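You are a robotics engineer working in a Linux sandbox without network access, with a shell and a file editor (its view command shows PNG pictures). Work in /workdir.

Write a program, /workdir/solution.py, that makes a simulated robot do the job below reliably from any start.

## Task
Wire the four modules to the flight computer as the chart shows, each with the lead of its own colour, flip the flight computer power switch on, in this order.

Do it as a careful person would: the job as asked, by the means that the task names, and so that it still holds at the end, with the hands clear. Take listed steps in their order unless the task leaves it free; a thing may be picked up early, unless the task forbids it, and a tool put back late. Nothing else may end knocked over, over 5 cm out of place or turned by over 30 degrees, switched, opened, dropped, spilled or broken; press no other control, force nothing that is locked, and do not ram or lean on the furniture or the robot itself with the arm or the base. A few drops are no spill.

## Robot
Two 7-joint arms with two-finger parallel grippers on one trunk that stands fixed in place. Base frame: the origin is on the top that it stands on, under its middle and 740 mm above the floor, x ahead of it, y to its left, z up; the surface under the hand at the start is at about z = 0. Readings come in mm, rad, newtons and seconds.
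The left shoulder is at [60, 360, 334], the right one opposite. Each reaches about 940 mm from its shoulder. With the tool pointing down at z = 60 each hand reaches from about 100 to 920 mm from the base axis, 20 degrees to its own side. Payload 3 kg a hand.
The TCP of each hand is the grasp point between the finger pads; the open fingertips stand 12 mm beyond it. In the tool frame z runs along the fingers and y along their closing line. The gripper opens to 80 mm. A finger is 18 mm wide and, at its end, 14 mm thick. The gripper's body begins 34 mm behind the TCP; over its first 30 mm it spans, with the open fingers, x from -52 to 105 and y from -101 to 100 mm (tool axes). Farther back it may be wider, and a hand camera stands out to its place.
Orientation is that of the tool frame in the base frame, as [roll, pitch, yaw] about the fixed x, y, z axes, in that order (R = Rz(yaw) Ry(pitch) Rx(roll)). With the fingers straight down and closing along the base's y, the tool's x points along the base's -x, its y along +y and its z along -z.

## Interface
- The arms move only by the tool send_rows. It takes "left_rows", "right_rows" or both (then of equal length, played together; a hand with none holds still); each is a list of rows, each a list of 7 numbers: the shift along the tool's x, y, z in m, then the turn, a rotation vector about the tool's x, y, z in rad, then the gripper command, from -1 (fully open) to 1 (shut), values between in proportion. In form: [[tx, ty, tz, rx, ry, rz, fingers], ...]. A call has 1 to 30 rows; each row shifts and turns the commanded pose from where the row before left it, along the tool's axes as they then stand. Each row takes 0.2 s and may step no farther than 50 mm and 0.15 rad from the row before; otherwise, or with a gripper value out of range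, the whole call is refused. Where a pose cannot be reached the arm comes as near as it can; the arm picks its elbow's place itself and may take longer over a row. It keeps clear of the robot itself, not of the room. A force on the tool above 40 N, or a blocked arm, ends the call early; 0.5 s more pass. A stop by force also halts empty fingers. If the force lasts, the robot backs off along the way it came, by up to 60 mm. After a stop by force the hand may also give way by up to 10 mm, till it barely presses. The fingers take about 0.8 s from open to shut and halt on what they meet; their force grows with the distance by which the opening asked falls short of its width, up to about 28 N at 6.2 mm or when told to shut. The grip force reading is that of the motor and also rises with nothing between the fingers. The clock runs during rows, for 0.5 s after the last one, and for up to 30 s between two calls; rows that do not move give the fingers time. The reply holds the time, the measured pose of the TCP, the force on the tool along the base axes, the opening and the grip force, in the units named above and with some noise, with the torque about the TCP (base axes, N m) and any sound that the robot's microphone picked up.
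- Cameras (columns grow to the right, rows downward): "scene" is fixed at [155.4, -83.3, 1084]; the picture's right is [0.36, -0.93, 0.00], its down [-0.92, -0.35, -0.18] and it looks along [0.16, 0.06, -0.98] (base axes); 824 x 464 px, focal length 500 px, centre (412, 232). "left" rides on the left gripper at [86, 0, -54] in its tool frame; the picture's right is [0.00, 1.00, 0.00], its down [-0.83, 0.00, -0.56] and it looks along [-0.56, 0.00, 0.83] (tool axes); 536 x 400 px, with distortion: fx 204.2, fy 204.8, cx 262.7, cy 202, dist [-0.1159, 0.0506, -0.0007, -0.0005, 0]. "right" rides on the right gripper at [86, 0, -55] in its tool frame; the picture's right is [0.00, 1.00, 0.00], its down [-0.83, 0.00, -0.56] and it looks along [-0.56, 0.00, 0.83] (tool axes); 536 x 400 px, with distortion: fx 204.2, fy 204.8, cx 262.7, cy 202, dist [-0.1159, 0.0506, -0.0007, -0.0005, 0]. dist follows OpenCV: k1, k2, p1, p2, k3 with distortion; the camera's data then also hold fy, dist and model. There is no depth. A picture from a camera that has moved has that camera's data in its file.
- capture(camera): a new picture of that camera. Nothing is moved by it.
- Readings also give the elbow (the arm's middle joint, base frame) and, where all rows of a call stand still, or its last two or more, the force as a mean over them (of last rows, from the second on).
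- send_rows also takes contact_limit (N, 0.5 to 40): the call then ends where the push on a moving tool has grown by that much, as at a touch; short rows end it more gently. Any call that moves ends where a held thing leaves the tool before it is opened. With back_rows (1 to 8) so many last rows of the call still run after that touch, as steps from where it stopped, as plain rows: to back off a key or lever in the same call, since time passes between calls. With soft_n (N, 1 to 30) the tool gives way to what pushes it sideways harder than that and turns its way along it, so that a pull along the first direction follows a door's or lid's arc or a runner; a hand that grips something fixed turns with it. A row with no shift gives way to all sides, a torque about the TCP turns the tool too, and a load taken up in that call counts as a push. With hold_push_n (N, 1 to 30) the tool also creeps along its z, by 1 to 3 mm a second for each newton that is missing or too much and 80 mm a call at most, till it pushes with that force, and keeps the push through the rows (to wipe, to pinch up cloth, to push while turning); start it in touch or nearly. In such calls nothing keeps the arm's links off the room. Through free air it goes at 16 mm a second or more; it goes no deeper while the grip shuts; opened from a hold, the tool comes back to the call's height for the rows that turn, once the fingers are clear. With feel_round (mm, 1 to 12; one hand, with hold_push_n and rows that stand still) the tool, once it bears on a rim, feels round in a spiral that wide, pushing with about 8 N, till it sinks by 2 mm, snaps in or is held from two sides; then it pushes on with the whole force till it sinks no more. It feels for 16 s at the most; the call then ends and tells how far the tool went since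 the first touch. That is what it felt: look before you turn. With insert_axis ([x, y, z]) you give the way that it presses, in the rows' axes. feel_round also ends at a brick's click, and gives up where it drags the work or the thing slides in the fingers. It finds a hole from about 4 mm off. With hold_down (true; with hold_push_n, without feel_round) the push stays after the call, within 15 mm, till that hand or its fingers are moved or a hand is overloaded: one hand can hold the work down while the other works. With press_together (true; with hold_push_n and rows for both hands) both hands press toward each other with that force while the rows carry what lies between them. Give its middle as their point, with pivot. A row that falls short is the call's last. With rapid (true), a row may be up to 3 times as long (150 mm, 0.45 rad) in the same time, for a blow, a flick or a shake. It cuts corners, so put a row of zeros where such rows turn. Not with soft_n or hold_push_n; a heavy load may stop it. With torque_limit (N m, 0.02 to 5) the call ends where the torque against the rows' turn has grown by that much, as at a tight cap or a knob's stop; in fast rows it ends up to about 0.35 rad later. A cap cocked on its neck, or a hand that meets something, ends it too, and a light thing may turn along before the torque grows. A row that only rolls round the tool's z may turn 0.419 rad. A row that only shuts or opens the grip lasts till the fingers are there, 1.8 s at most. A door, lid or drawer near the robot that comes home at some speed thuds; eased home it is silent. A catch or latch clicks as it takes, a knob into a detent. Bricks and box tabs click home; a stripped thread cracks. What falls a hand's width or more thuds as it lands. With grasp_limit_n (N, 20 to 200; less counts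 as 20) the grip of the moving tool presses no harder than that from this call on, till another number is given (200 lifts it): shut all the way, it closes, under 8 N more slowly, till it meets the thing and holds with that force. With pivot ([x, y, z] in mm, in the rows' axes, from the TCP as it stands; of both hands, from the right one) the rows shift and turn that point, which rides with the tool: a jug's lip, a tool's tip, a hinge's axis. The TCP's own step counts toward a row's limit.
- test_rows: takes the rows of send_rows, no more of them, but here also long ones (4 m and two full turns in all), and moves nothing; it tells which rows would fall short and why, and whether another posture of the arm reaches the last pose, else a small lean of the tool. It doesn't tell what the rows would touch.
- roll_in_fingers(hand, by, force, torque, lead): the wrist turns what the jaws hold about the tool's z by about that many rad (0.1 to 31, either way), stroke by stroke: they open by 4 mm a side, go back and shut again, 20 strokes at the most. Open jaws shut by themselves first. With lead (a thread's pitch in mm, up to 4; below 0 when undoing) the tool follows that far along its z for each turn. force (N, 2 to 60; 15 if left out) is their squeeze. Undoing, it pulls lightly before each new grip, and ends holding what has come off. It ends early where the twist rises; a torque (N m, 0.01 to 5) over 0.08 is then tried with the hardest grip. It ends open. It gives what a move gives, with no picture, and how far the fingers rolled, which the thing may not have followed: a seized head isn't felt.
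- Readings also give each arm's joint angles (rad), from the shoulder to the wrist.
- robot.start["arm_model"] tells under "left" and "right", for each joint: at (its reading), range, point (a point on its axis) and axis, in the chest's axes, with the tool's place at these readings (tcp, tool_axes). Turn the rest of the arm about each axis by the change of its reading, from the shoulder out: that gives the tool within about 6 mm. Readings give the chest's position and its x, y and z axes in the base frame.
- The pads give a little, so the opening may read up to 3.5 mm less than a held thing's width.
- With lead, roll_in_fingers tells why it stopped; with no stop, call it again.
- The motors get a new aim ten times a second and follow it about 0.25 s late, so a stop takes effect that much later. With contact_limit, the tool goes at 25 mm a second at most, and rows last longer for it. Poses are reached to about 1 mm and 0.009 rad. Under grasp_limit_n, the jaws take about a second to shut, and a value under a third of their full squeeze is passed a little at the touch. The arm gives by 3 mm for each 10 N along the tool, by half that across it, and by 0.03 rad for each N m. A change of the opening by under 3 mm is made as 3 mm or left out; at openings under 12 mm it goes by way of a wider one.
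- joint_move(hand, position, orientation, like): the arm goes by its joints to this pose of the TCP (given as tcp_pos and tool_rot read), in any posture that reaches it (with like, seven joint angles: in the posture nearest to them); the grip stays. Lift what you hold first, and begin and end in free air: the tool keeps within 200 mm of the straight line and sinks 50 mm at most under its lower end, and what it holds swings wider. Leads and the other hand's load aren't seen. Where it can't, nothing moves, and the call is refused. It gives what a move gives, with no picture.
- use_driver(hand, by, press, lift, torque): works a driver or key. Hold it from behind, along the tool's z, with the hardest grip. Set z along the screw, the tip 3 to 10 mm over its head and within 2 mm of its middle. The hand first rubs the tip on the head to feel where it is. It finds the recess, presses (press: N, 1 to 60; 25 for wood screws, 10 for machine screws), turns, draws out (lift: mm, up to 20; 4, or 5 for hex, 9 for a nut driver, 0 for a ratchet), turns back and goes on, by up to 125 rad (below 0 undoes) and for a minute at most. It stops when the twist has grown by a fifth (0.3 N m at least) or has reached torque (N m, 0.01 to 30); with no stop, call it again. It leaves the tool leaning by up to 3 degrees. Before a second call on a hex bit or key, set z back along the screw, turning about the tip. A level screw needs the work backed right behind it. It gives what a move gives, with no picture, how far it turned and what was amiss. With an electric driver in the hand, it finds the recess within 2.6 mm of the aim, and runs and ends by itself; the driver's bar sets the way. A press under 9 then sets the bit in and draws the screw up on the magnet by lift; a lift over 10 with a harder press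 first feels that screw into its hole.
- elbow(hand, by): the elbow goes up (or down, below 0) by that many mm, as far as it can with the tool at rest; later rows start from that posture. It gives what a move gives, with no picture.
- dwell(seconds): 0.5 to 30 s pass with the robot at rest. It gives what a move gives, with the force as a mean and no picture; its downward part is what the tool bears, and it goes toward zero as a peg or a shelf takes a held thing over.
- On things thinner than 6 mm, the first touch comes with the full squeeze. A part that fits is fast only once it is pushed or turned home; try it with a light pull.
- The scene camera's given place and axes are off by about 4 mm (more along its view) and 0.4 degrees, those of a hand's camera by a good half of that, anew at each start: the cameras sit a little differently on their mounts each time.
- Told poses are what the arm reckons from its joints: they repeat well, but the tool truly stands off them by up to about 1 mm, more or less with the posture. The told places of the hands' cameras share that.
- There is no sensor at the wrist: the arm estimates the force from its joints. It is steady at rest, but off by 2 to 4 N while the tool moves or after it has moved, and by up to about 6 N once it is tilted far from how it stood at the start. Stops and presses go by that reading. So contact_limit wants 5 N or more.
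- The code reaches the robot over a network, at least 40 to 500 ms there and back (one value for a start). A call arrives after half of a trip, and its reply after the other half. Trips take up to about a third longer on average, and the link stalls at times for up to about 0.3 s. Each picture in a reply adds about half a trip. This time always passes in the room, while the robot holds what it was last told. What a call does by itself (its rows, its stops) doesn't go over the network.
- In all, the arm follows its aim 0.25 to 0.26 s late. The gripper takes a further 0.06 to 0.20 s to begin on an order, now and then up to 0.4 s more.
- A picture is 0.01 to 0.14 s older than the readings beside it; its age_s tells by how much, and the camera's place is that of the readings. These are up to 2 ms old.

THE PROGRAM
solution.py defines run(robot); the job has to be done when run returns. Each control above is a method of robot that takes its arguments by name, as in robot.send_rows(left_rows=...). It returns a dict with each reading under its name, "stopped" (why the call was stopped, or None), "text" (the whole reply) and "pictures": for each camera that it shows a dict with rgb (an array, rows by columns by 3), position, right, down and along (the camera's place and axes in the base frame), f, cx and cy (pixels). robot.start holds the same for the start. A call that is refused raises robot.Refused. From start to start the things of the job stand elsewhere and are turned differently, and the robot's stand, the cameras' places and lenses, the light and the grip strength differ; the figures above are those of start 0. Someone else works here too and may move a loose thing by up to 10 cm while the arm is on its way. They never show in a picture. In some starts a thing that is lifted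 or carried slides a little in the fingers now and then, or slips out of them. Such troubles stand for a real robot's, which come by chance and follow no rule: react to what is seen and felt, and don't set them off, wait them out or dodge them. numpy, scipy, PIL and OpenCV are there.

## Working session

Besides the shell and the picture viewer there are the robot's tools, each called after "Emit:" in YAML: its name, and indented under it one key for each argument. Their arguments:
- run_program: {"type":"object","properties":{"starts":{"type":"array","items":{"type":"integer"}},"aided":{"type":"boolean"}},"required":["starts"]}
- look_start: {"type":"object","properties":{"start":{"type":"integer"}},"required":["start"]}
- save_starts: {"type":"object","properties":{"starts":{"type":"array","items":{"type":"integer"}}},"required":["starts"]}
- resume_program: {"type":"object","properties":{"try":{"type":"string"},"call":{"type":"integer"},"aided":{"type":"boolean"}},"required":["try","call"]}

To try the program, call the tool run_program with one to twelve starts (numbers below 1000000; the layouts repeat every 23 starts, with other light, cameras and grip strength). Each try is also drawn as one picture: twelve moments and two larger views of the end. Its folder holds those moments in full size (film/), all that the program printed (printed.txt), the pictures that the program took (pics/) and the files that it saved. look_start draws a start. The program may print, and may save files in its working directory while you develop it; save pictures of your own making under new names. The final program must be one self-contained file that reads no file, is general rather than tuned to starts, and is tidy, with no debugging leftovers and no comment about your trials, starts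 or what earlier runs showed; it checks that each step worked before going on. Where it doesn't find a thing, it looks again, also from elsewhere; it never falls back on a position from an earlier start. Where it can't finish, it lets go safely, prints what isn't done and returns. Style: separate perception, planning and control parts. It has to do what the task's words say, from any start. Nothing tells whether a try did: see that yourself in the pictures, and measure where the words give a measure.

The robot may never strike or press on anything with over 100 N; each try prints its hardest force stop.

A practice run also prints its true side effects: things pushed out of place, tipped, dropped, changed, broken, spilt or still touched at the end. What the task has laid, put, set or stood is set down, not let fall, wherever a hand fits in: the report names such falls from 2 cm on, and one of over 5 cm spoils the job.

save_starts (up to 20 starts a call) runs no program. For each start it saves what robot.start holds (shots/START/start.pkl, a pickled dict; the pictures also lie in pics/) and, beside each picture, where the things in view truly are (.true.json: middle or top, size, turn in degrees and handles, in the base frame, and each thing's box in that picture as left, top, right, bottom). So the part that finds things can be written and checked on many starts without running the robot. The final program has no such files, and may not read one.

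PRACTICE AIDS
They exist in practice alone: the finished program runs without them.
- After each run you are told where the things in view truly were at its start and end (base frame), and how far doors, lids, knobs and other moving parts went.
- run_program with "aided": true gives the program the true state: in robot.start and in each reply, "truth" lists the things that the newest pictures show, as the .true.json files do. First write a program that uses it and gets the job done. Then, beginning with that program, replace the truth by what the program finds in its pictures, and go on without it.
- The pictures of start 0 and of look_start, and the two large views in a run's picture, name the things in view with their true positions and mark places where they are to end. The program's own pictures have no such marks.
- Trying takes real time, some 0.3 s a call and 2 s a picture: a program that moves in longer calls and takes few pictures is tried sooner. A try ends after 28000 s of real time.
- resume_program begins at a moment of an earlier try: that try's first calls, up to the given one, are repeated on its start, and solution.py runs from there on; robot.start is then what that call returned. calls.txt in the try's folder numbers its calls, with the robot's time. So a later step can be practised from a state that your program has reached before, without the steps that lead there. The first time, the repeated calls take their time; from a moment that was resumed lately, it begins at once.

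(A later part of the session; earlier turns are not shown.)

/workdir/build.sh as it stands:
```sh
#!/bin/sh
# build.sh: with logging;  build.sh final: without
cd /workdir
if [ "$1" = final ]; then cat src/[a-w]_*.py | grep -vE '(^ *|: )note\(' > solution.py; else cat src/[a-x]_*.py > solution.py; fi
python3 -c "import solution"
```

```bash
cd /workdir && sed -n 330,650p src/d_planning.py
```

```text
class Layout:
    """How the loose leads, given in the order of their wiring, are in each other's way.

    A lead that is pulled from under another takes that along or pulls its plugs out.  So the leads are
    first laid apart, the uppermost first, and none is left where an earlier one will come to lie."""
    MARGIN, PLUG_MARGIN = 35.0, 40.0    # what cables and plugs keep from the way of an earlier lead
    BOW_MARGIN = 60.0                   # what plugs keep from where it ends, lest they are towed under it
    CROSSING, HOOK = 300.0, 500.0       # the costs of leads that cross, and that are hooked into each other

    def __init__(self, rig, leads, wired):
        self.rig, self.leads, self.wired = rig, leads, wired
        self.bows = {colour: ConvexHull(self.bow(colour)) for colour in leads}
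        self.sweeps = {colour: ConvexHull(self.sweep(colour)) for colour in leads}

    def bow(self, colour):
        """Points round the part of the table that a lead encloses once it is wired."""
        low, high = (socket.y for socket in self.rig.pair(colour))
        sag, angles = 0.44 * np.sqrt(max(CABLE_LENGTH ** 2 - (high - low) ** 2, 0)), np.linspace(0, np.pi, 9)
        x, y = BOOT_END - PLUG_HALF[0] - sag * np.sin(angles), (high + low + (high - low + 20) * np.cos(angles)) / 2
        bow = np.c_[x, y, np.zeros(len(x))]
        return self.rig.frame(np.r_[bow, bow * (0, 1, 0)])[:, :2]

    def sweep(self, colour):
        """Points round the part of the table that a lead passes over as it is wired."""
        lines = [self.bow(colour), self.leads[colour].line]
        if not self.rig.seats(colour):
            for lead, socket in pairings(self.rig, self.leads[colour], colour):
                lines += list(self.carried(lead.knots, self.rig.frame([socket.seat.p])[:, :2]))
        return np.concatenate(lines)

    def carried(self, lines, places):
        """The lines after their first plug has been set down at these places, pointing at the rig."""
        return predict(lines, 0, places - lines[..., 0, :], wrap(self.rig.frame.yaw - heading(lines)))

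    def others(self, colour):
        """The loose leads but this one."""
        return [lead for other, lead in self.leads.items() if other != colour]

    def awkwardness(self, lines):
        """The cost of each line's first half: near the table's edges or the rig, or with a plug hard to take."""
        frame = self.rig.frame
        depth, aside = np.moveaxis((lines[:, :HALF_KNOTS] - frame.p[:2]) @ frame.R[:2, :2], -1, 0)
        to_cable = np.linalg.norm(lines[:, 4:, None] - lines[:, None, :2], axis=-1).min((1, 2))
        at_edges = 2 * np.maximum(np.abs(aside) - 550, 0).max(1) + 0.5 * np.maximum(-340 - depth, 0).max(1)
        at_rig = 3 * np.clip(depth[:, 0] + 45, 0, 80) + 1.5 * np.clip(depth[:, 5:].max(1) + 90, 0, 80)
        askew = 80 * np.maximum(np.abs(wrap(heading(lines) - frame.yaw)) - 1, 0) ** 2
        return at_edges + at_rig + askew + 3 * np.maximum(40 - to_cable, 0) + 2 * remoteness(lines[:, 0])

    def tangles(self, colour, lead, lines):
        """How many crossings and hooks the lead has once it is moved to lie along each of these lines.

        Where it passes under another it goes on doing so, as its plugs are only moved over things."""
        counts, hooks = np.zeros((2, len(lines)))
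        for other in self.others(colour):
            signs = crossings(lines, other.knots)
            caught = other.underpasses(lead) or crossings(lead.knots, other.knots).sum()
            under = lead.underpasses(other) if caught else 0
            over = signs.sum((1, 2)) - under
            counts += np.maximum(np.abs(signs).sum((1, 2)), abs(under) + np.abs(over))
            hooks += under * over != 0
        return counts, hooks

    def escapes(self, lead, lines):
        """Under how many wired leads the lead's first half passes, and how many of them each line has left.

        Drawn out from under them it comes free; lifted over them it is hooked."""
        above = [other.knots for other in self.wired if lead.lies_under(other)[:len(lead.cable) // 2].any()
                 and crossings(lead.knots[:HALF_KNOTS], other.knots).sum()]
        left = [crossings(lines[:, :HALF_KNOTS], knots).sum((1, 2)) == 0 for knots in above]
        return len(above), sum(left, np.zeros(len(lines)))

    def mess(self, colour, lead, lines):
        """The cost of this lead's lying along each of these lines of knots."""
        counts, hooks = self.tangles(colour, lead, lines)
        cost = self.CROSSING * counts + self.HOOK * hooks + self.awkwardness(lines) + self.awkwardness(lines[:, ::-1])
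        for other in self.others(colour):
            nearness = np.maximum(25 - KDTree(other.line).query(lines)[0], 0)
            cost += 0.6 * nearness.sum(1) + 2 * nearness[:, [0, -1]].sum(1)
        swept, overrun = np.zeros(lines.shape[:2]), np.zeros((len(lines), 2))
        for earlier in itertools.takewhile(lambda other: other != colour, self.leads):
            gaps, to_bow = outside(self.sweeps[earlier], lines), outside(self.bows[earlier], lines[:, [0, -1]])
            swept = np.maximum(swept, self.MARGIN - gaps)
            overrun = np.maximum(overrun, np.maximum(self.PLUG_MARGIN - gaps[:, [0, -1]], self.BOW_MARGIN - to_bow))
        return cost + 3 * np.minimum(swept, 80).max(1) + 0.4 * swept.sum(1) + 6 * np.minimum(overrun, 35).sum(1)

    def total_mess(self):
        """The cost of all loose leads as they lie."""
        return sum(self.mess(colour, lead, lead.knots[None])[0] for colour, lead in self.leads.items())

    def gains(self, colour, lead, lines):
        """How much less of a mess the lead is along each line; it is not to move where it lies under another."""
        pinned = [knot for other in self.others(colour)
                  for knot in cdist(lead.cable[lead.lies_under(other)], lead.knots).argmin(1)]
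        upset = np.linalg.norm(lines[:, pinned] - lead.knots[pinned], axis=-1).max(1, initial=0)
        before, after = (self.mess(colour, lead, some) for some in (lead.knots[None], lines))
        return before - after - 8 * np.maximum(upset - 30, 0)


# ------------------------------------------------------------------------------------ moves

@dataclass
class Move:
    """One thing that a hand does with a lead."""
    colour: str
    cost: float
    sign: int               # which arm
    tools: list             # the poses that it has to reach
    start: Frame


@dataclass
class Carry(Move):
    """Take a plug and put it into a socket; with no socket, or failing that, set it down on a spot."""
    grip: Grip
    socket: Socket
    spot: Frame


@dataclass
class Drag(Move):
    """Pinch a cable and draw it along, and its plug with it."""
    end: Frame


class Rake(Drag):
    """Set the shut fingers down between a cable and the rig, and sweep the cable out."""


def plan_set_downs(room, lead, spots):
    """The ways to lay the lead's first plug on one of these spots, which come with their costs."""
    for grip, sign in itertools.product(room.takes(lead, body_grips(0, 0.28, -0.28)), (1, -1)):
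        pose, grip = lead.plugs[0].level, replace(grip, widths=TILTED_WIDTHS)
        there = approach(pose @ grip.tool) + [pose @ grip.tool] + lift_path(room.rig, pose @ grip.tool)
        moves = []
        for cost, spot in spots:
            tools = there + [(spot @ grip.tool).at_height(CARRY_Z), spot @ grip.tool]
            cost += SET_DOWN_COST + 30 * abs(grip.lean) + strain(sign, tools)
            cost += BARRED * (not room.rig.clears(tools[-1:], grip.opening))
            moves.append(Carry(room.colour, cost, sign, tools, pose, grip, None, spot))
        yield from sorted(moves, key=lambda move: move.cost)[:1]


def plan_carries(room, lead, socket, done):
    """The ways to bring the lead's first plug to its socket, or else to a better place near that.

    Where one arm did not get it in, the other is preferred."""
    if not room.takes(lead, body_grips(0, 0.14, 0.28, -0.28) + [BY_BOOT]):
        return
    rig, pose = room.rig, lead.plugs[0].level
    carries = [move for move in done if isinstance(move, Carry)]
    spot = room.spot(socket, [pose] + [move.start for move in carries])
    last_arm = [move.sign for move in carries if move.socket is socket][-1:]
    span = np.linalg.norm(lead.cable[-1] - rig.frame((-STAND_OFF, socket.y, 0))[:2])
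    towing = 0.2 * max(span - 0.9 * CABLE_LENGTH, 0)
    yield from plan_set_downs(room, lead, [(towing, spot)])
    grips = grips_for(rig, socket)
    least = least_strain(push_path(rig, socket, grips[0]))
    for grip, sign in itertools.product(room.takes(lead, grips), (1, -1)):
        tool = pose @ grip.tool
        tools = approach(tool) + [tool] + carry_path(rig, tool, socket.y) + push_path(rig, socket, grip)
        cost = towing + 30 * abs(grip.lean) + strain(sign, tools) - least + 50 * (sign in last_arm)
        yield Carry(room.colour, cost, sign, tools, pose, grip, socket, spot)


def plan_pinches(room, cable):
    """The best places to pinch the cable near its start: their cost, index in the cable and tool pose."""
    pinches, turns = [], (0, -0.35, 0.35, np.pi, np.pi - 0.35, np.pi + 0.35)
    for k in range(3, min(len(cable) - 10, 66), 3):
        along, rest, choices = heading(cable[[k - 2, k + 2]]), np.r_[cable[:max(k - 6, 0)], cable[k + 7:]], []
        for turn, aside in itertools.product(turns, (0, -PINCH_PLAY, PINCH_PLAY)):
            tool = hand((*cable[k], PINCH_Z), along + turn) @ Frame((0, aside, 0))
            fingers = room.footprint(tool, PINCH_OPENING)
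            free = min(room.to_cables(fingers).min(), cdist(fingers[:, :2], rest).min() - CABLE_RADIUS)
            cost = 1.5 * k + 12 * abs(np.sin(turn)) + abs(aside) + 3 * abs(tool.yaw) + 3 * max(8 - free, 0)
            if abs(tool.yaw) < 2.0 and room.to_cables(tool(box((-9, 0, 9), (-9, 0, 9), (0,)))).min() > 3:
                choices.append((cost + 400 * (free < 2), k, tool))
        choices.sort(key=lambda pinch: pinch[0])
        clear = (pinch for pinch in choices if room.rig.clears([pinch[2]], PINCH_OPENING, CLEARANCE + 3))
        pinches += itertools.islice(clear, 1)
    return sorted(pinches, key=lambda pinch: pinch[0] + least_strain(approach(pinch[2]) + [pinch[2]]))[:8]


def plan_drag_ends(room, lead, index, tool):
    """The poses to which a pinch on the cable may be drawn; straight back, if the plug is between the modules."""
    rig, ends = room.rig, []
    back = heading(np.array([tool.p[:2], lead.head]))
    widest = 20 if rig.depth(lead.head) > CAUGHT_DEPTH else 120
    squaring = np.clip(wrap(rig.frame.yaw - back - np.pi), -0.8, 0.8)
    for turn, way in itertools.product(np.radians(np.arange(-widest, widest + 1, 20)), range(40, 221, 20)):
        goal = tool.p[:2] + way * direction(back + turn)
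        end = hand((*goal, DRAG_Z), tool.yaw + squaring * min(way / 100, 1))
        if (rig.depth(goal) > -320 and room.within_tether(goal, CABLE_STEP * index + 20)
                and (rig.depth(goal) < -110 or rig.clears([end.at_height(PINCH_Z)], PINCH_RELEASE))):
            ends.append(end)
    return ends


def plan_drags(room, layout, lead, socket):
    """The ways to draw the lead's first plug into the open, each with its gain."""
    rig = room.rig
    for cost, index, tool in plan_pinches(room, lead.cable):
        ends = plan_drag_ends(room, lead, index, tool)
        if not ends:
            continue
        shifts, yaws = np.array([end.p - tool.p for end in ends])[:, :2], np.array([end.yaw for end in ends])
        held = np.linalg.norm(lead.knots[:-1] + lead.knots[1:] - 2 * tool.p[:2], axis=1).argmin()
        lines = predict(lead.knots, held, shifts, wrap(yaws - tool.yaw), bool(rig.seats(room.colour)))
        gains, (above, left) = layout.gains(room.colour, lead, lines), layout.escapes(lead, lines)
        futility = 2 * np.maximum(30 - np.linalg.norm(lines[:, 0] - lead.head, axis=1), 0) + 200 * (above - left)
        crowding = [room.crowding(level((*line[0], PLUG_HALF[2]), heading(line))) for line in lines]
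        costs = (DRAG_COST + cost + 0.3 * np.linalg.norm(shifts, axis=1) + futility + crowding
                 + room.overtaking(lead, socket, lines[:, 0]) + 12 * wrap(heading(lines) - rig.frame.yaw) ** 2)
        for sign in (1, -1):
            drags = []
            for k in np.argsort(costs - 0.3 * gains)[:30]:
                tools = approach(tool) + [tool, tool.at_height(DRAG_Z), ends[k], approach(ends[k])[-1]]
                drags.append((Drag(room.colour, costs[k] + strain(sign, tools), sign, tools, tool, ends[k]), gains[k]))
            yield min(drags, key=lambda drag: drag[0].cost - 0.3 * drag[1])


def plan_rakes(room, lead):
    """The ways to sweep the cable out where it runs so close along the rig that the hand cannot pinch it."""
    rig, cable, lean = room.rig, lead.cable, 0.28
    height = PINCH_Z + FINGER_HALF_WIDTH * np.sin(lean)
    for k, beyond in itertools.product(range(3, min(len(cable) - 10, 40), 3), (14, 22)):
        tool = hand((*cable[k], height), rig.frame.yaw, lean).shifted(beyond * rig.frame.R[:, 0])
        fingers, askew = room.footprint(tool, 0), abs(np.cos(heading(cable[[k - 2, k + 2]]) - rig.frame.yaw))
        free = min(room.to_cables(fingers).min(), cdist(fingers[:, :2], lead.line).min() - CABLE_RADIUS)
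        if rig.depth(cable[k]) > -115 and askew < 0.7 and free > 3 and rig.clears([tool, approach(tool)[-1]], 0):
            shifts = -np.arange(20, 121, 10)[:, None] * rig.frame.R[:, 0]
            clear = np.cumprod([room.to_cables(fingers + shift).min() > 0 for shift in shifts]).sum()
            end = tool.shifted(shifts[max(clear - 2, 3)])
            tools, cost = approach(tool) + [tool, end, approach(end)[-1]], RAKE_COST + 1.5 * k + 30 * askew - 10 * clear
            for sign in (1, -1):
                yield Rake(room.colour, cost + strain(sign, tools), sign, tools, tool, end)


def effort(lines, places):
    """The cost of taking the first plug of the lines to these places; a cable that is pushed goes astray."""
    shifts = places - lines[..., 0, :]
    pushed = -(shifts * direction(heading(lines))).sum(1)
    return 0.2 * np.linalg.norm(shifts, axis=1) + 1.5 * np.maximum(pushed - 40, 0)


def plan_clearing(room, layout, lead, socket, done):
    """Costs and free spots where the lead's first plug is less in the way, maybe once the other lies beside it."""
    frame, worth = room.rig.frame, WORTH_CLEARING + WEARINESS * len(done)
    tried = [lead.head] + [pose.p[:2] for move in done for pose in (move.start, move.tools[-1])]
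    places = frame(box(np.arange(-265, -60, 25), np.arange(-525, 526, 25), (0,)))[:, :2]
    places = places[(room.overtaking(lead, socket, places) == 0) & (remoteness(places) < 25)
                    & (cdist(places, tried).min(1) > 40)
                    & (np.linalg.norm(places - lead.knots[-1], axis=1) < CABLE_LENGTH + 50)]
    if not len(places):
        return []
    lines, beside = layout.carried(lead.knots, places), places - 110 * room.side(socket)
    gains = layout.gains(room.colour, lead, lines)
    later = layout.gains(room.colour, lead, layout.carried(lines[:, ::-1], beside)[:, ::-1])
    later = 0.8 * later + 0.2 * gains - SET_DOWN_COST - effort(lines[:, ::-1], beside) - 8 * remoteness(lead.knots[-1])
    gains = np.where(np.linalg.norm(places - lead.head, axis=1) > 60, np.maximum(gains, later), gains)
    costs = effort(lead.knots, places) - gains + layout.HOOK * layout.escapes(lead, lines)[1]
    spots = ((costs[k], Frame((*places[k], PLUG_HALF[2]), frame.R)) for k in np.argsort(costs) if costs[k] < -worth)
    free = ((cost + room.unfitness(spot, BY_BODY), spot) for cost, spot in spots if room.suits(spot, BY_BODY))
    return list(itertools.islice(free, 60))


def plan_order(rig, leads, wired):
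    """The leads' layout, with equally urgent ones in the order that leaves the least to be cleared."""
    orders = [order for order in itertools.permutations(leads)
              if list(map(rig.urgency, order)) == list(map(rig.urgency, leads))]
    layouts = [Layout(rig, {colour: leads[colour] for colour in order}, wired) for order in orders]
    return min(layouts, key=Layout.total_mess)


def rank_wiring(room, layout, lead, socket, drags, done):
    """The moves that bring the lead's first plug toward its socket, with their ranks.

    Of two ends, one goes in first that need not pass the other and hooks no lead."""
    seat = room.rig.frame(socket.seat.p)[:2]
    line = layout.carried(lead.knots, seat[None])
    hooks, trapped = layout.tangles(room.colour, lead, line)[1][0], layout.escapes(lead, line)[1][0]
    caught = room.rig.depth(lead.head) > CAUGHT_DEPTH
    waits = 0 if caught else 600 * (room.overtaking(lead, socket, seat) > 0) + 300 * hooks
    return ([(move.cost + waits - 0.3 * min(gain, 0), move) for move, gain in drags]
            + [(move.cost + waits, move) for move in plan_rakes(room, lead)]
            + [(move.cost + waits + layout.HOOK * trapped, move) for move in plan_carries(room, lead, socket, done)])


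def rank_moves(room, layout, lead, socket, done):
    """The moves of the lead's first plug, with their ranks.  Laying it aside, where that pays, goes before wiring."""
    own = [move for move in done if move.colour == room.colour]
    clearing = not room.rig.seats(room.colour) and lead.whole and len(own) < MOST_CLEARING
    spots = plan_clearing(room, layout, lead, socket, own) if clearing else []
    set_downs = list(plan_set_downs(room, lead, spots))
    ranked = [(move.cost - 500, move) for move in set_downs if move.cost < DRAG_COST]
    stuck = clearing and not set_downs and (room.rig.depth(lead.head) > CAUGHT_DEPTH or spots)
    its_turn = room.colour == next(iter(layout.leads))
    drags = list(plan_drags(room, layout, lead, socket)) if its_turn or stuck else []
    if stuck:
        ranked += [(move.cost - gain - 700, move) for move, gain in drags]
    return ranked + (rank_wiring(room, layout, lead, socket, drags, done) if its_turn else [])


def plan_moves(table, rig, leads, wired, done):
    """All moves that bring the job on, the best first; the leads come in the order of their wiring.

    A plug between the modules is drawn out before a move of its lead's other end can jam it there."""
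    layout, ranked = plan_order(rig, leads, wired), []
    for colour, whole_lead in layout.leads.items():
        ends = pairings(rig, whole_lead, colour)
        caught = [rig.depth(lead.head) > CAUGHT_DEPTH for lead, _ in ends]
        for (lead, socket), is_caught in zip(ends, caught):
            room, waits = Room(table, rig, colour, lead.head), 2 * BARRED * (any(caught) and not is_caught)
            ranked += [(rank + waits, move) for rank, move in rank_moves(room, layout, lead, socket, done)]

    def repeats(move):
        return sum(type(old) is type(move) and np.linalg.norm(old.start.p - move.start.p) < 8 for old in done)

    return [move for _, move in sorted(ranked, key=lambda entry: entry[0] + REPEAT_COST * repeats(entry[1]))]
```

```bash
cd /workdir && sed -n 1,300p src/e_control.py
```

```text
# =============================================================================================
# Control
# =============================================================================================

PULL_LIMIT = 10.0       # N; about what pulls a plug out
TOUCH_LIMIT = 12.0      # N; clear of the noise in the force
PUSH_LIMIT = 22.0       # N; enough to send a plug home


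class Setback(Exception):
    """A step did not work."""


class Arm:
    """One arm with its hand and camera."""

    def __init__(self, robot, side):
        self.robot, self.side = robot, side
        self.sign = 1 if side == 'left' else -1
        self.reply = robot.start
        self.upright = list(self.reading('joint angles'))
        self.aside = hand((340, 560 * self.sign, 300))      # where it waits, out of the other's way
        self.command = FULL_OPENING
        self.taken_at = None                                # the pose at which it took what it holds
        self.opening = FULL_OPENING                         # the opening with which it lets that go
        self.mount, self.grey, self.rig_frame = np.zeros(6), None, None

    def reading(self, name):
        """One of this arm's readings in its last reply."""
        return self.reply[f'{self.side}_{name}']

    @property
    def pose(self):
        return Frame(self.reading('tcp_pos'), Rotation.from_euler('xyz', self.reading('tool_rot')).as_matrix())

    @property
    def width(self):
        return self.reading('grip_width')

    @property
    def twisted(self):
        """Has the arm wound itself far from its upright posture?"""
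        return np.abs(np.array(self.reading('joint angles'))[[2, 4]]).max() > 0.8

    def heard(self, sound):
        """Did the microphone pick this up during the last call?"""
        return any(line.startswith('heard') and sound in line for line in self.reply['text'].splitlines())

    def is_at(self, pose):
        """Is the hand about at this pose?"""
        off = pose.inv @ self.pose
        return np.linalg.norm(off.p) < 5 and Rotation.from_matrix(off.R).magnitude() < 0.06

    def rows(self, poses, step=45.0, turn=0.13):
        """Rows that lead in straight lines from the present pose through these."""
        rows, last = [], self.pose
        for pose in poses:
            rotation = Rotation.from_matrix(last.R.T @ pose.R).as_rotvec()
            count = int(max(np.linalg.norm(pose.p - last.p) / step, np.linalg.norm(rotation) / turn)) + 1
            for k in range(count):
                axes = last.R @ Rotation.from_rotvec(rotation * k / count).as_matrix()
                shift = axes.T @ (pose.p - last.p) / count / 1000
                rows.append([*map(float, shift), *map(float, rotation / count), 1 - 2 * self.command / FULL_OPENING])
            last = pose
        return rows

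    def play(self, *poses, step=45.0, **options):
        """Send the hand through these poses; tells whether that went without a stop."""
        rows = self.rows(poses, step)
        for first in range(0, len(rows), 30):
            self.reply = self.robot.send_rows(**{f'{self.side}_rows': rows[first:first + 30]}, **options)
            if self.reply['stopped'] or 'out of reach' in self.reply['text']:
                return False
        return True

    def move(self, *poses, **options):
        """Go through these poses, and make up for the error of a long way; tells whether the last was reached."""
        goal = poses[-1]
        return self.play(*poses, **options) and (self.is_at(goal) or self.play(goal, **options) and self.is_at(goal))

    def go(self, *poses, **options):
        """The same, for a way that has to be free."""
        if not self.move(*poses, **options):
            raise Setback(f'the {self.side} arm was stopped on its way')

    def settle(self, pose, tolerance=0.4):
        """Come to a pose nearby as exactly as the joints allow."""
        for _ in range(3):
            off = self.pose.inv @ pose
            twist = np.r_[off.p, Rotation.from_matrix(off.R).as_rotvec()]
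            if np.abs(twist[:3]).max() < tolerance:
                break
            self.play(self.pose.nudged(0.8 * twist))

    def reaches(self, poses):
        """Could the arm go through these poses from where it is?"""
        reply = self.robot.test_rows(**{f'{self.side}_rows': self.rows(poses, 1000.0, 1.5)})
        return 'fall short' not in reply['text']

    def untwist(self, pose):
        """Go to a pose in free air by the joints, into the posture nearest to that of the start."""
        angles = Rotation.from_matrix(pose.R).as_euler('xyz')
        with suppress(self.robot.Refused):
            self.reply = self.robot.joint_move(hand=self.side, position=pose.p.tolist(),
                                               orientation=angles.tolist(), like=self.upright)

    def travel(self, pose):
        """Go to a pose in free air, by the joints if the straight way is barred."""
        if not self.move(pose):
            self.untwist(pose)
        if not self.is_at(pose):
            raise Setback(f'the {self.side} arm found no way')

    def rise(self):
        """Come up from the table; outward first, if the arm is folded too tightly for that."""
        high, low = approach(self.pose)
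        if self.pose.p[2] < 120 and not self.move(self.pose.at_height(low.p[2]), low, high):
            self.move(high.at_height(self.pose.p[2]), high, contact_limit=TOUCH_LIMIT)

    def fingers(self, opening):
        """Open or shut the fingers, with the hand at rest."""
        self.command = opening
        self.play(self.pose)

    def straddle(self, tool, above):
        """Line the open fingers up so far above a plug, lower them just behind their place and slide them up to it."""
        behind = tool.shifted(np.r_[-2 * direction(tool.yaw), 0])
        self.go(behind.shifted((0, 0, above)), contact_limit=TOUCH_LIMIT)
        self.settle(behind.shifted((0, 0, above)), 0.7)
        self.go(behind, tool, step=3, contact_limit=TOUCH_LIMIT)

    def touch_down(self, tool):
        """Bring the fingertips down to a pose just over the table."""
        self.go(tool.shifted((0, 0, 20)), contact_limit=TOUCH_LIMIT)
        self.go(tool.shifted((0, 0, 3)), step=4, contact_limit=TOUCH_LIMIT)
        self.settle(tool)

    def take(self, widths, opening):
        """Shut the fingers on a thing that is about so wide, and that is to be let go with this opening."""
        self.taken_at, self.opening = self.pose, opening
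        self.fingers(0)
        if not widths[0] < self.width < widths[1]:
            raise Setback('the fingers did not close on the lead alone')

    def carry(self, poses, grip):
        """Take the held plug through these poses, without pulling hard on its cable."""
        self.go(*poses, step=20, contact_limit=PULL_LIMIT)
        if not grip.widths[0] < self.width < grip.widths[1]:
            raise Setback('the plug slipped from the fingers')

    def push_home(self, home, ahead):
        """Push the held plug ahead until it snaps in; tells whether it did.

        If a straight push fails, feel for the mouth; then rock the plug, which may have tipped in the fingers."""
        axis = (home.R.T @ ahead).tolist()
        self.play(home.shifted(8 * ahead), step=2, contact_limit=PUSH_LIMIT)
        note('push', self.heard('snap'), (self.pose.p - home.p).round(1))
        if not self.heard('snap'):
            self.play(*[self.pose] * 10, hold_push_n=PUSH_LIMIT, feel_round=4, insert_axis=axis)
            note('feel', self.heard('snap'), (self.pose.p - home.p).round(1))
        up = 1 if self.pose.p[2] < home.p[2] else -1
        for rise in (3 * up, 6 * up, -3 * up, -6 * up):
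            if not self.heard('snap'):
                goal = home.shifted((self.pose.p - home.p) @ ahead * ahead + (0, 0, rise))
                self.play(goal, goal, goal, step=1, hold_push_n=20, insert_axis=axis)
                note('rock', self.heard('snap'), (self.pose.p - home.p).round(1))
        return self.heard('snap')

    def release(self):
        """Open the fingers and lift them off."""
        self.taken_at = None
        self.fingers(self.opening)
        self.play(self.pose.shifted((0, 0, 30)), step=15)

    def put_down(self, place, above=1.5):
        """Bring what the hand holds to this place and heading, lower it as it was taken, and release it."""
        turned = level((*place.p[:2], self.pose.p[2]), place.yaw - self.taken_at.yaw) @ Frame(R=self.taken_at.R)
        if self.width > 1:
            self.move(turned, step=20, contact_limit=PULL_LIMIT)
            self.play(self.pose.at_height(self.taken_at.p[2] + above), step=4, contact_limit=TOUCH_LIMIT)
        self.release()

    def look(self, rig=None):
        """A new view by this hand's camera."""
        view = View(self.robot.capture(camera=self.side)['pictures'][self.side], self.pose, self.width)
        if self.grey is None:
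            self.grey = table_grey(view)
        if rig:
            view.modules = rig.modules()
        return view.adjust(self.mount, self.grey)


class Job:
    """The steps of the job, and what is known of it so far."""
    MOST_MOVES = 80
    MOVES_IN_TURN = 12      # after so many on one lead, the others get their turn

    def __init__(self, robot):
        self.robot = robot
        self.arms = {1: Arm(robot, 'left'), -1: Arm(robot, 'right')}
        self.rig = None
        self.done = []                              # the moves that were begun
        self.turns = dict.fromkeys(COLOURS, 0)      # how many were each lead's own
        self.setbacks = 0                           # since the last move that went through
        self.switched_on = False

    # --------------------------------------------------------------------------- both arms

    def move_both(self, pose_for):
        """Bring each arm to its pose in free air, together where that works."""
        poses = {arm: pose_for(arm) for arm in self.arms.values()}
        rows = [arm.rows([pose]) for arm, pose in poses.items()]
        count = max(map(len, rows))
        if count <= 30:
            left, right = (r + [[0.0] * 6 + r[-1][6:]] * (count - len(r)) for r in rows)
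            reply = self.robot.send_rows(left_rows=left, right_rows=right)
            for arm in poses:
                arm.reply = reply
        for arm, pose in poses.items():
            if not arm.is_at(pose):
                arm.travel(pose)

    def look_down(self, frame, x, y, z=230.0, lean=-0.15):
        """A picture by each hand, from y to its own side of the frame."""
        for arm in self.arms.values():
            arm.command = FULL_OPENING
        self.move_both(lambda arm: frame @ hand((x, y * arm.sign, z), lean=lean))
        return [arm.look(self.rig) for arm in self.arms.values()]

    def park(self):
        """Set down whatever is held, and bring both hands up and aside."""
        for arm in self.arms.values():
            if arm.taken_at is not None:
                in_place = self.rig.clears([arm.pose.at_height(arm.taken_at.p[2])], arm.opening)
                arm.put_down(arm.pose if in_place else lift_path(self.rig, arm.pose)[-1])
            arm.rise()
        with suppress(Setback):
            if not all(arm.is_at(arm.aside) for arm in self.arms.values()):
                self.move_both(lambda arm: arm.aside)
        for arm in self.arms.values():
            if arm.twisted or not arm.is_at(arm.aside):
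                arm.untwist(arm.aside)

    def nearer_arm(self, point):
        """The arm on this point's side."""
        return self.arms[1 if point[1] > 0 else -1]

    # ------------------------------------------------------------------ the rig and the chart

    def find_rig(self):
        """Find the computer and the modules, and read which port each is to be wired to."""
        self.move_both(lambda arm: arm.pose.at_height(max(arm.pose.p[2], 400)))
        self.move_both(lambda arm: hand((400, 220 * arm.sign, 400)))
        for x, y in ((400, 190), (450, 260), (340, 150), (450, 380)):
            frame = find_computer(self.look_down(Frame(), x, y))
            if frame is not None:
                break
        else:
            raise Setback('the flight computer was not found')
        self.park()
        modules, ports = {}, None
        for arm in self.arms.values():
            self.calibrate_arm(arm, frame)
            modules.update(self.find_modules(arm))
            ports = ports or self.read_chart(arm)
            self.park()
        if len(modules) < len(COLOURS) or ports is None:
            raise Setback('a module was not found' if ports else 'the chart could not be read')
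        sockets = [Socket(f'the {colour} module', colour, y, True) for colour, y in modules.items()]
        sockets += [Socket(f'port {PORTS[k]}', colour, PORT_Y[k], False) for colour, k in ports.items()]
        frames = [arm.rig_frame for arm in self.arms.values()]
        self.rig = Rig(level(np.mean([f.p for f in frames], 0), np.mean([f.yaw for f in frames])), sockets)

    def calibrate_arm(self, arm, frame):
        """Fit the arm's camera and the rig's frame, as this arm finds it, to the port labels."""
        s, views = arm.sign, []
        poses = [hand((-30, 90 * s, 150)), hand((-25, 10 * s, 125), -0.7 * s), hand((0, 0, 150), lean=-0.4),
                 hand((-25, -10 * s, 125), 0.7 * s), hand((-30, -90 * s, 150)), hand((-45, 0, 115), lean=0.12)]
        for rise in (0, 35):
            for pose in poses:
                arm.travel(frame @ pose.shifted((0, 0, rise)))
                views.append(arm.look())
            found = calibrate(views, frame, arm.grey)
            if found:
                arm.mount, arm.rig_frame = found
                note('calibrated', arm.side, arm.mount[:3], np.degrees(arm.mount[3:]), arm.rig_frame.p, np.degrees(arm.rig_frame.yaw))
                return
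        raise Setback('the port labels could not be made out')

    def find_modules(self, arm):
        """The places of the modules on this arm's side."""
        modules = {}
        for y in (250, 180, 330):
            arm.travel(arm.rig_frame @ hand((-50, y * arm.sign, 140)))
            seen = find_modules(arm.look(), arm.rig_frame)
            modules = {**{colour: place for colour, place in seen.items() if place * arm.sign > 0}, **modules}
            if len(modules) >= len(COLOURS) / 2:
                break
```

```bash
cd /workdir && sed -n 300,550p src/e_control.py; cat src/x_debug.py
```

```text
                break
        return modules

    def read_chart(self, arm):
        """The port of each colour, from the first place where this arm can read the chart; or None."""
        for x, y, z in ((0, 0, 410), (-40, 60, 380), (-20, -60, 440)):
            arm.travel(arm.rig_frame @ hand((x, y * arm.sign, z), lean=0.3))
            ports = read_chart(arm.look(), arm.rig_frame)
            if ports:
                return ports
        return None

    # ------------------------------------------------------------- the plugs that are in

    def check_sockets(self, views):
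        """See whether each plug that was put in is still home: from close by where in doubt, and once all are in."""
        rig = self.rig
        doubted = [socket for socket in rig.sockets if socket.filled
                   and (not rig.unwired() or find_seated(views, socket.colour, rig.frame @ socket.seat) is None)]
        if not doubted:
            return
        for arm in self.arms.values():
            self.park()
            for socket in sorted(doubted, key=lambda socket: -arm.sign * socket.y):
                if self.nearer_arm(rig.frame(socket.seat.p)) is arm:
                    self.check_socket(arm, socket)
        self.park()

    def check_socket(self, arm, socket):
        """Look at a plug from close by, and push it home again if its cable has pulled it askew or back."""
        off = self.look_at_seat(arm, socket)
        if off is not None and (off.p[0] < -0.8 or np.linalg.norm(off.p) > 2.4 or abs(off.yaw) > 0.07):
            self.straighten(arm, socket, level(off.p * (1, 1, 0), off.yaw))
            off = self.look_at_seat(arm, socket)
        socket.filled = off is not None and np.linalg.norm(off.p) < 2.5

    def look_at_seat(self, arm, socket):
        """The pose of the plug in this socket, relative to where it should sit; or None."""
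        seat, arm.command = arm.rig_frame @ socket.seat, FULL_OPENING
        for pose in (hand((-5, 0, 120), lean=-0.3), hand((-20, 0, 85))):
            arm.travel(seat @ pose)
            off = find_seated([arm.look(self.rig)], socket.colour, seat)
            if off is not None:
                return off
        return None

    def straighten(self, arm, socket, off):
        """Grip a plug that sits so far off its seat, turn it square and push it home."""
        grip, seat = grips_for(self.rig, socket)[0], arm.rig_frame @ socket.seat
        tool, arm.command, arm.opening = seat @ off @ grip.tool, grip.opening, grip.opening
        with suppress(Setback):
            arm.go(tool.shifted((0, 0, 50)))
            arm.straddle(tool, 16)
            arm.fingers(0)
            arm.play(seat @ grip.tool, seat @ Frame((6, 0, 0)) @ grip.tool, step=2, contact_limit=PUSH_LIMIT)
            note('straighten', socket.name, grip.back, arm.width, (seat @ grip.tool).inv(arm.pose.p))
            arm.play(seat @ grip.tool)
        arm.release()

    # ------------------------------------------------------------------- the loose leads

    def trace(self, colours, views):
        """Map the table and trace these leads, then the wired ones.

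        More pictures are taken until all of them show whole, and after setbacks."""
        frame = self.rig.frame
        further = [(-165, 220, 240, -0.35), (-60, 420, 200), (-60, 140, 170)]
        for count, place in enumerate(further):
            views = views + self.look_down(frame, *place)
            table = TableMap(views, self.rig.solids(), (30, frame.p[0] + 110), frame.p[1] + (-620, 620))
            leads = {colour: table.lead(colour, self.rig.seats(colour)) for colour in colours}
            if count >= self.setbacks // 2 and all(lead and lead.whole for lead in leads.values()):
                break
        for colour, lead in leads.items(): note('lead', colour, lead and (len(lead.cable) * 5, lead.whole, [p and (p.pose.p[:2].round().tolist(), round(np.degrees(p.pose.yaw)), round(float(p.quality), 2), p.on_side) for p in lead.plugs]))
        if leads[colours[0]] is None:
            raise Setback(f'the {colours[0]} lead was not found')
        wired = [table.lead(colour, self.rig.seats(colour)) for colour in COLOURS if colour not in colours]
        return table, {colour: lead for colour, lead in leads.items() if lead}, [lead for lead in wired if lead]

    def look_close(self, arm, near):
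        """A map of the table round a point, from where the hand stands."""
        return TableMap([arm.look(self.rig)], self.rig.solids(), *(near[:2, None] + (-70, 70)))

    def pick(self, arm, colour, expected, grip):
        """Look at the plug twice on the way down and take it; gives its pose in the tool's frame."""
        arm.command = grip.opening
        arm.go(*approach(expected @ grip.tool))
        table = self.look_close(arm, expected.p)
        seen = [plug.level for plug in table.plugs(colour) if np.linalg.norm(plug.pose.p - expected.p) < 25]
        if not seen or not Room(table, self.rig, colour, seen[0].p).suits(seen[0], grip):
            raise Setback('the plug does not lie free where it was seen')
        arm.go((seen[0] @ grip.tool).shifted((0, 0, 30)), contact_limit=TOUCH_LIMIT)
        plug = measure_plug(table.views + [arm.look(self.rig)], colour, seen[0])
        note('pick', plug.pose.p, np.degrees(Rotation.from_matrix(plug.pose.R).as_euler('xyz')), plug.quality, plug.on_side)
        if plug.quality < 0.5 or plug.on_side:
            raise Setback('the plug does not lie flat')
        tool = plug.level @ grip.tool
        arm.straddle(tool, 13)
        arm.settle(tool)
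        held = Frame(arm.pose.inv(plug.level.p) * (1, 0, 1), grip.tool.inv.R)
        arm.take(grip.widths, grip.opening)
        return held

    def insert(self, arm, socket, grip, held):
        """Line the held plug up with its socket and push it home; tells whether it snapped in."""
        view = arm.look(self.rig)
        pose, quality = fit_plug([view], socket.colour, view.tool @ held, grip.play)
        slid = (view.tool @ held).inv @ pose
        note('held', slid.p, np.degrees(Rotation.from_matrix(slid.R).as_rotvec()), quality, arm.width)
        if quality < 0.3 or np.linalg.norm(slid.p) > 5:
            return False
        ahead, stand_off = arm.rig_frame.R[:, 0], arm.pose
        home = arm.rig_frame @ socket.seat @ pose.inv @ view.tool
        before = home.shifted(-15 * ahead)
        arm.go(before.shifted((0, 0, 6) - 12 * ahead), before, step=15, contact_limit=TOUCH_LIMIT)
        arm.settle(before, 0.3)
        if arm.push_home(home, ahead):
            return True
        arm.play(arm.pose.shifted(-25 * ahead), step=4)
        arm.carry([stand_off], grip)
        return False

    def do_carry(self, arm, move):
        """Take a plug and put it in; or set it down, where it has no socket or does not go in."""
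        held = self.pick(arm, move.colour, move.start, move.grip)
        if move.socket:
            arm.carry(carry_path(self.rig, arm.pose, move.socket.y), move.grip)
            move.socket.filled = self.insert(arm, move.socket, move.grip, held)
        else:
            arm.carry(lift_path(self.rig, arm.pose), move.grip)
        if move.socket and move.socket.filled:
            arm.release()
        else:
            arm.put_down(move.spot @ move.grip.tool)

    def do_drag(self, arm, move):
        """Look at the cable from close by, pinch it and draw it along as far as it follows lightly."""
        arm.command = PINCH_OPENING
        arm.go(*approach(move.start))
        table = self.look_close(arm, move.start.p)
        cable = move.start.inv(np.insert(table.places(table.tints[move.colour] > 1), 2, 0, axis=1))
        cable = cable[(np.abs(cable[:, :2]) < (6, 12)).all(1)]
        if len(cable) < 5:
            raise Setback('the cable is no longer where it was seen')
        aside = np.median(cable[:, 1])
        pinch = move.start @ Frame((0, aside - np.clip(aside, -PINCH_PLAY, PINCH_PLAY), 0))
        arm.touch_down(pinch)
        note('pinch', arm.pose.p[2])
        arm.take((1.0, 6.5), PINCH_RELEASE)
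        arm.move(pinch.at_height(DRAG_Z), move.end, step=15, contact_limit=PULL_LIMIT)
        arm.put_down(arm.pose, above=6)

    def do_rake(self, arm, move):
        """Sweep a cable out from the rig with the shut fingers."""
        arm.command = 0
        arm.go(*approach(move.start))
        arm.touch_down(move.start)
        arm.move(move.end, step=15, contact_limit=PULL_LIMIT)
        arm.play(arm.pose.shifted(self.rig.frame.R @ (8, 0, 30)), step=15)

    def choose_move(self, views):
        """The best move that an arm can reach, as the leads lie now."""
        colours = sorted(self.rig.unwired(), key=lambda colour: self.turns[colour] // self.MOVES_IN_TURN)
        self.turns[colours[0]] += 1
        table, leads, wired = self.trace(colours, views)
        self.park()
        for move in plan_moves(table, self.rig, leads, wired, self.done)[:30]:
            if self.arms[move.sign].reaches(move.tools):
                self.turns[colours[0]] -= move.colour != colours[0]
                return move
        raise Setback(f'the {colours[0]} lead is out of reach')

    def wire(self):
        """Look, make the best move and look again, until all plugs are seen to be home."""
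        actions = {Carry: self.do_carry, Drag: self.do_drag, Rake: self.do_rake}
        for _ in range(self.MOST_MOVES):
            try:
                views = self.look_down(self.rig.frame, -55, 200)
                self.check_sockets(views)
                if not self.rig.unwired():
                    return
                move = self.choose_move(views)
                note('MOVE', move.colour, self.arms[move.sign].side, round(move.cost), move.start.p[:2].round(), round(np.degrees(move.start.yaw)), *((move.socket.name if move.socket else move.spot.p[:2].round(), move.grip.back, move.grip.lean) if isinstance(move, Carry) else ('drag' if type(move) is Drag else 'RAKE', move.end.p[:2].round())))
                self.done.append(move)
                actions[type(move)](self.arms[move.sign], move)
                self.setbacks = 0
            except (Setback, self.robot.Refused) as reason:
                note('SETBACK', reason)
                print(f'Looking again, as {reason}.')
                self.setbacks += 1
            self.park()
        raise Setback('the leads could not all be wired')

    # ----------------------------------------------------------------------- the switch

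    def find_switch(self, arm):
        """The middle of the switch's cap in the rig's frame, from three sides."""
        arm.command = FULL_OPENING
        for z in (175, 210):
            views = []
            for pose in (hand((20, 0, z), -0.5), hand((20, -140, z), 0.5), hand((50, -70, z), lean=-0.3)):
                arm.travel(arm.rig_frame @ pose)
                views.append(arm.look())
            cap = find_switch(views, arm.rig_frame)
            note('switch', cap)
            if cap is not None:
                return cap
        raise Setback('the power switch was not found')

    def switch_on(self):
        """Tip the lever over with the shut fingers, and see that it stays there."""
        self.park()
        arm = self.nearer_arm(self.rig.frame(COMPUTER_TOP[1].mean(0)))
        cap = self.find_switch(arm)
        for farther in (0, 2, 4):
            if cap[0] < SWITCH_PIVOT_X:
                arm.command = 0
                start = arm.rig_frame @ hand(cap + (-24, 0, 7))
                arm.go(start.at_height(140), start.at_height(105))
                arm.go(start, step=8, contact_limit=TOUCH_LIMIT)
                arm.play(start.shifted(arm.rig_frame.R[:, 0] * (25 + farther)), step=3, contact_limit=20)
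                note('pushed', arm.rig_frame.inv(arm.pose.p), arm.heard('click'))
                arm.move(start, start.at_height(150))
                cap = self.find_switch(arm)
        self.switched_on = cap[0] > SWITCH_PIVOT_X

    def report(self):
        """Print what is not done."""
        if self.rig is None:
            print('Not done: no lead is wired.')
        else:
            for socket in self.rig.sockets:
                if not socket.filled:
                    print(f'Not done: the {socket.colour} lead is not in {socket.name}.')
        print('Done: all is wired and the power is on.' if self.switched_on else 'Not done: the power is not on.')


def run(robot):
    """Do the job.  Whatever stops it, the hands set down what they hold and come clear."""
    job = Job(robot)
    try:
        job.find_rig()
        job.wire()
        job.switch_on()
    except Exception as reason:
        note('CRASH', traceback.format_exc())
        print(f'Stopped: {reason}.')
    job.park()
    job.report()


import pickle, time, traceback
np.set_printoptions(precision=2, suppress=True, linewidth=170)
_CAP, _N = 3200, [0]
def note(*a):
    if a[0] == 'survey':
        return
    a = [round(float(x), 2) if isinstance(x, (float, np.floating)) else x for x in a]
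    with open('log.txt', 'a') as f: print('#%d' % _N[0], *a, file=f)
class _Rec:
    def __init__(s, robot):
        s._r, s.start, s.Refused = robot, robot.start, robot.Refused
        s._keep('start', {}, robot.start)
    def _keep(s, name, kw, r):
        d = dict(r)
        if d.get('pictures'):
            d['pictures'] = {c: {k: (cv2.imencode('.png', np.ascontiguousarray(v))[1] if k == 'rgb' else v) for k, v in p.items()} for c, p in d['pictures'].items() if name != 'start'}
        with open('rec.pkl', 'ab') as f: pickle.dump((name, kw, d), f)
    def __getattr__(s, name):
        def call(**kw):
            _N[0] += 1
            try: r = getattr(s._r, name)(**kw)
            except s.Refused as e:
                s._keep(name, kw, {'refused': str(e)}); note('REFUSED', name, e); raise
            s._keep(name, kw, r)
            ex = [l[:260] for l in r['text'].split('\n') if not l.startswith(('left_', 'right_', 'chest', 'time_s', 'every row', 'stops so far', 'taken')) and 'joints allow' not in l]
            if ex: note('  .', name, r.get('time_s'), *ex)
            if (r.get('time_s') or 0) > _CAP: raise SystemExit('time cap')
            return r
        return call
_run = run
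def run(robot):
    t = time.time()
    try: _run(_Rec(robot))
    except BaseException:
        note('CRASH', traceback.format_exc()); print('CRASH', traceback.format_exc()[-400:])
    note('END', round(time.time() - t))
```

```bash
cd /workdir && ./build.sh && cp -r src src_v9 && (time python3 dev/sim.py $(seq 0 22) -q) 2>&1 | tail -35
```

```text
 moves 393 max 23 {'UNDER:': 1, 'UNDER!': 2, 'CLASP': 2, '~': 46, 'D ': 57, 'NONE': 0}

real	5m31.720s
user	10m48.621s
sys	0m2.434s
```

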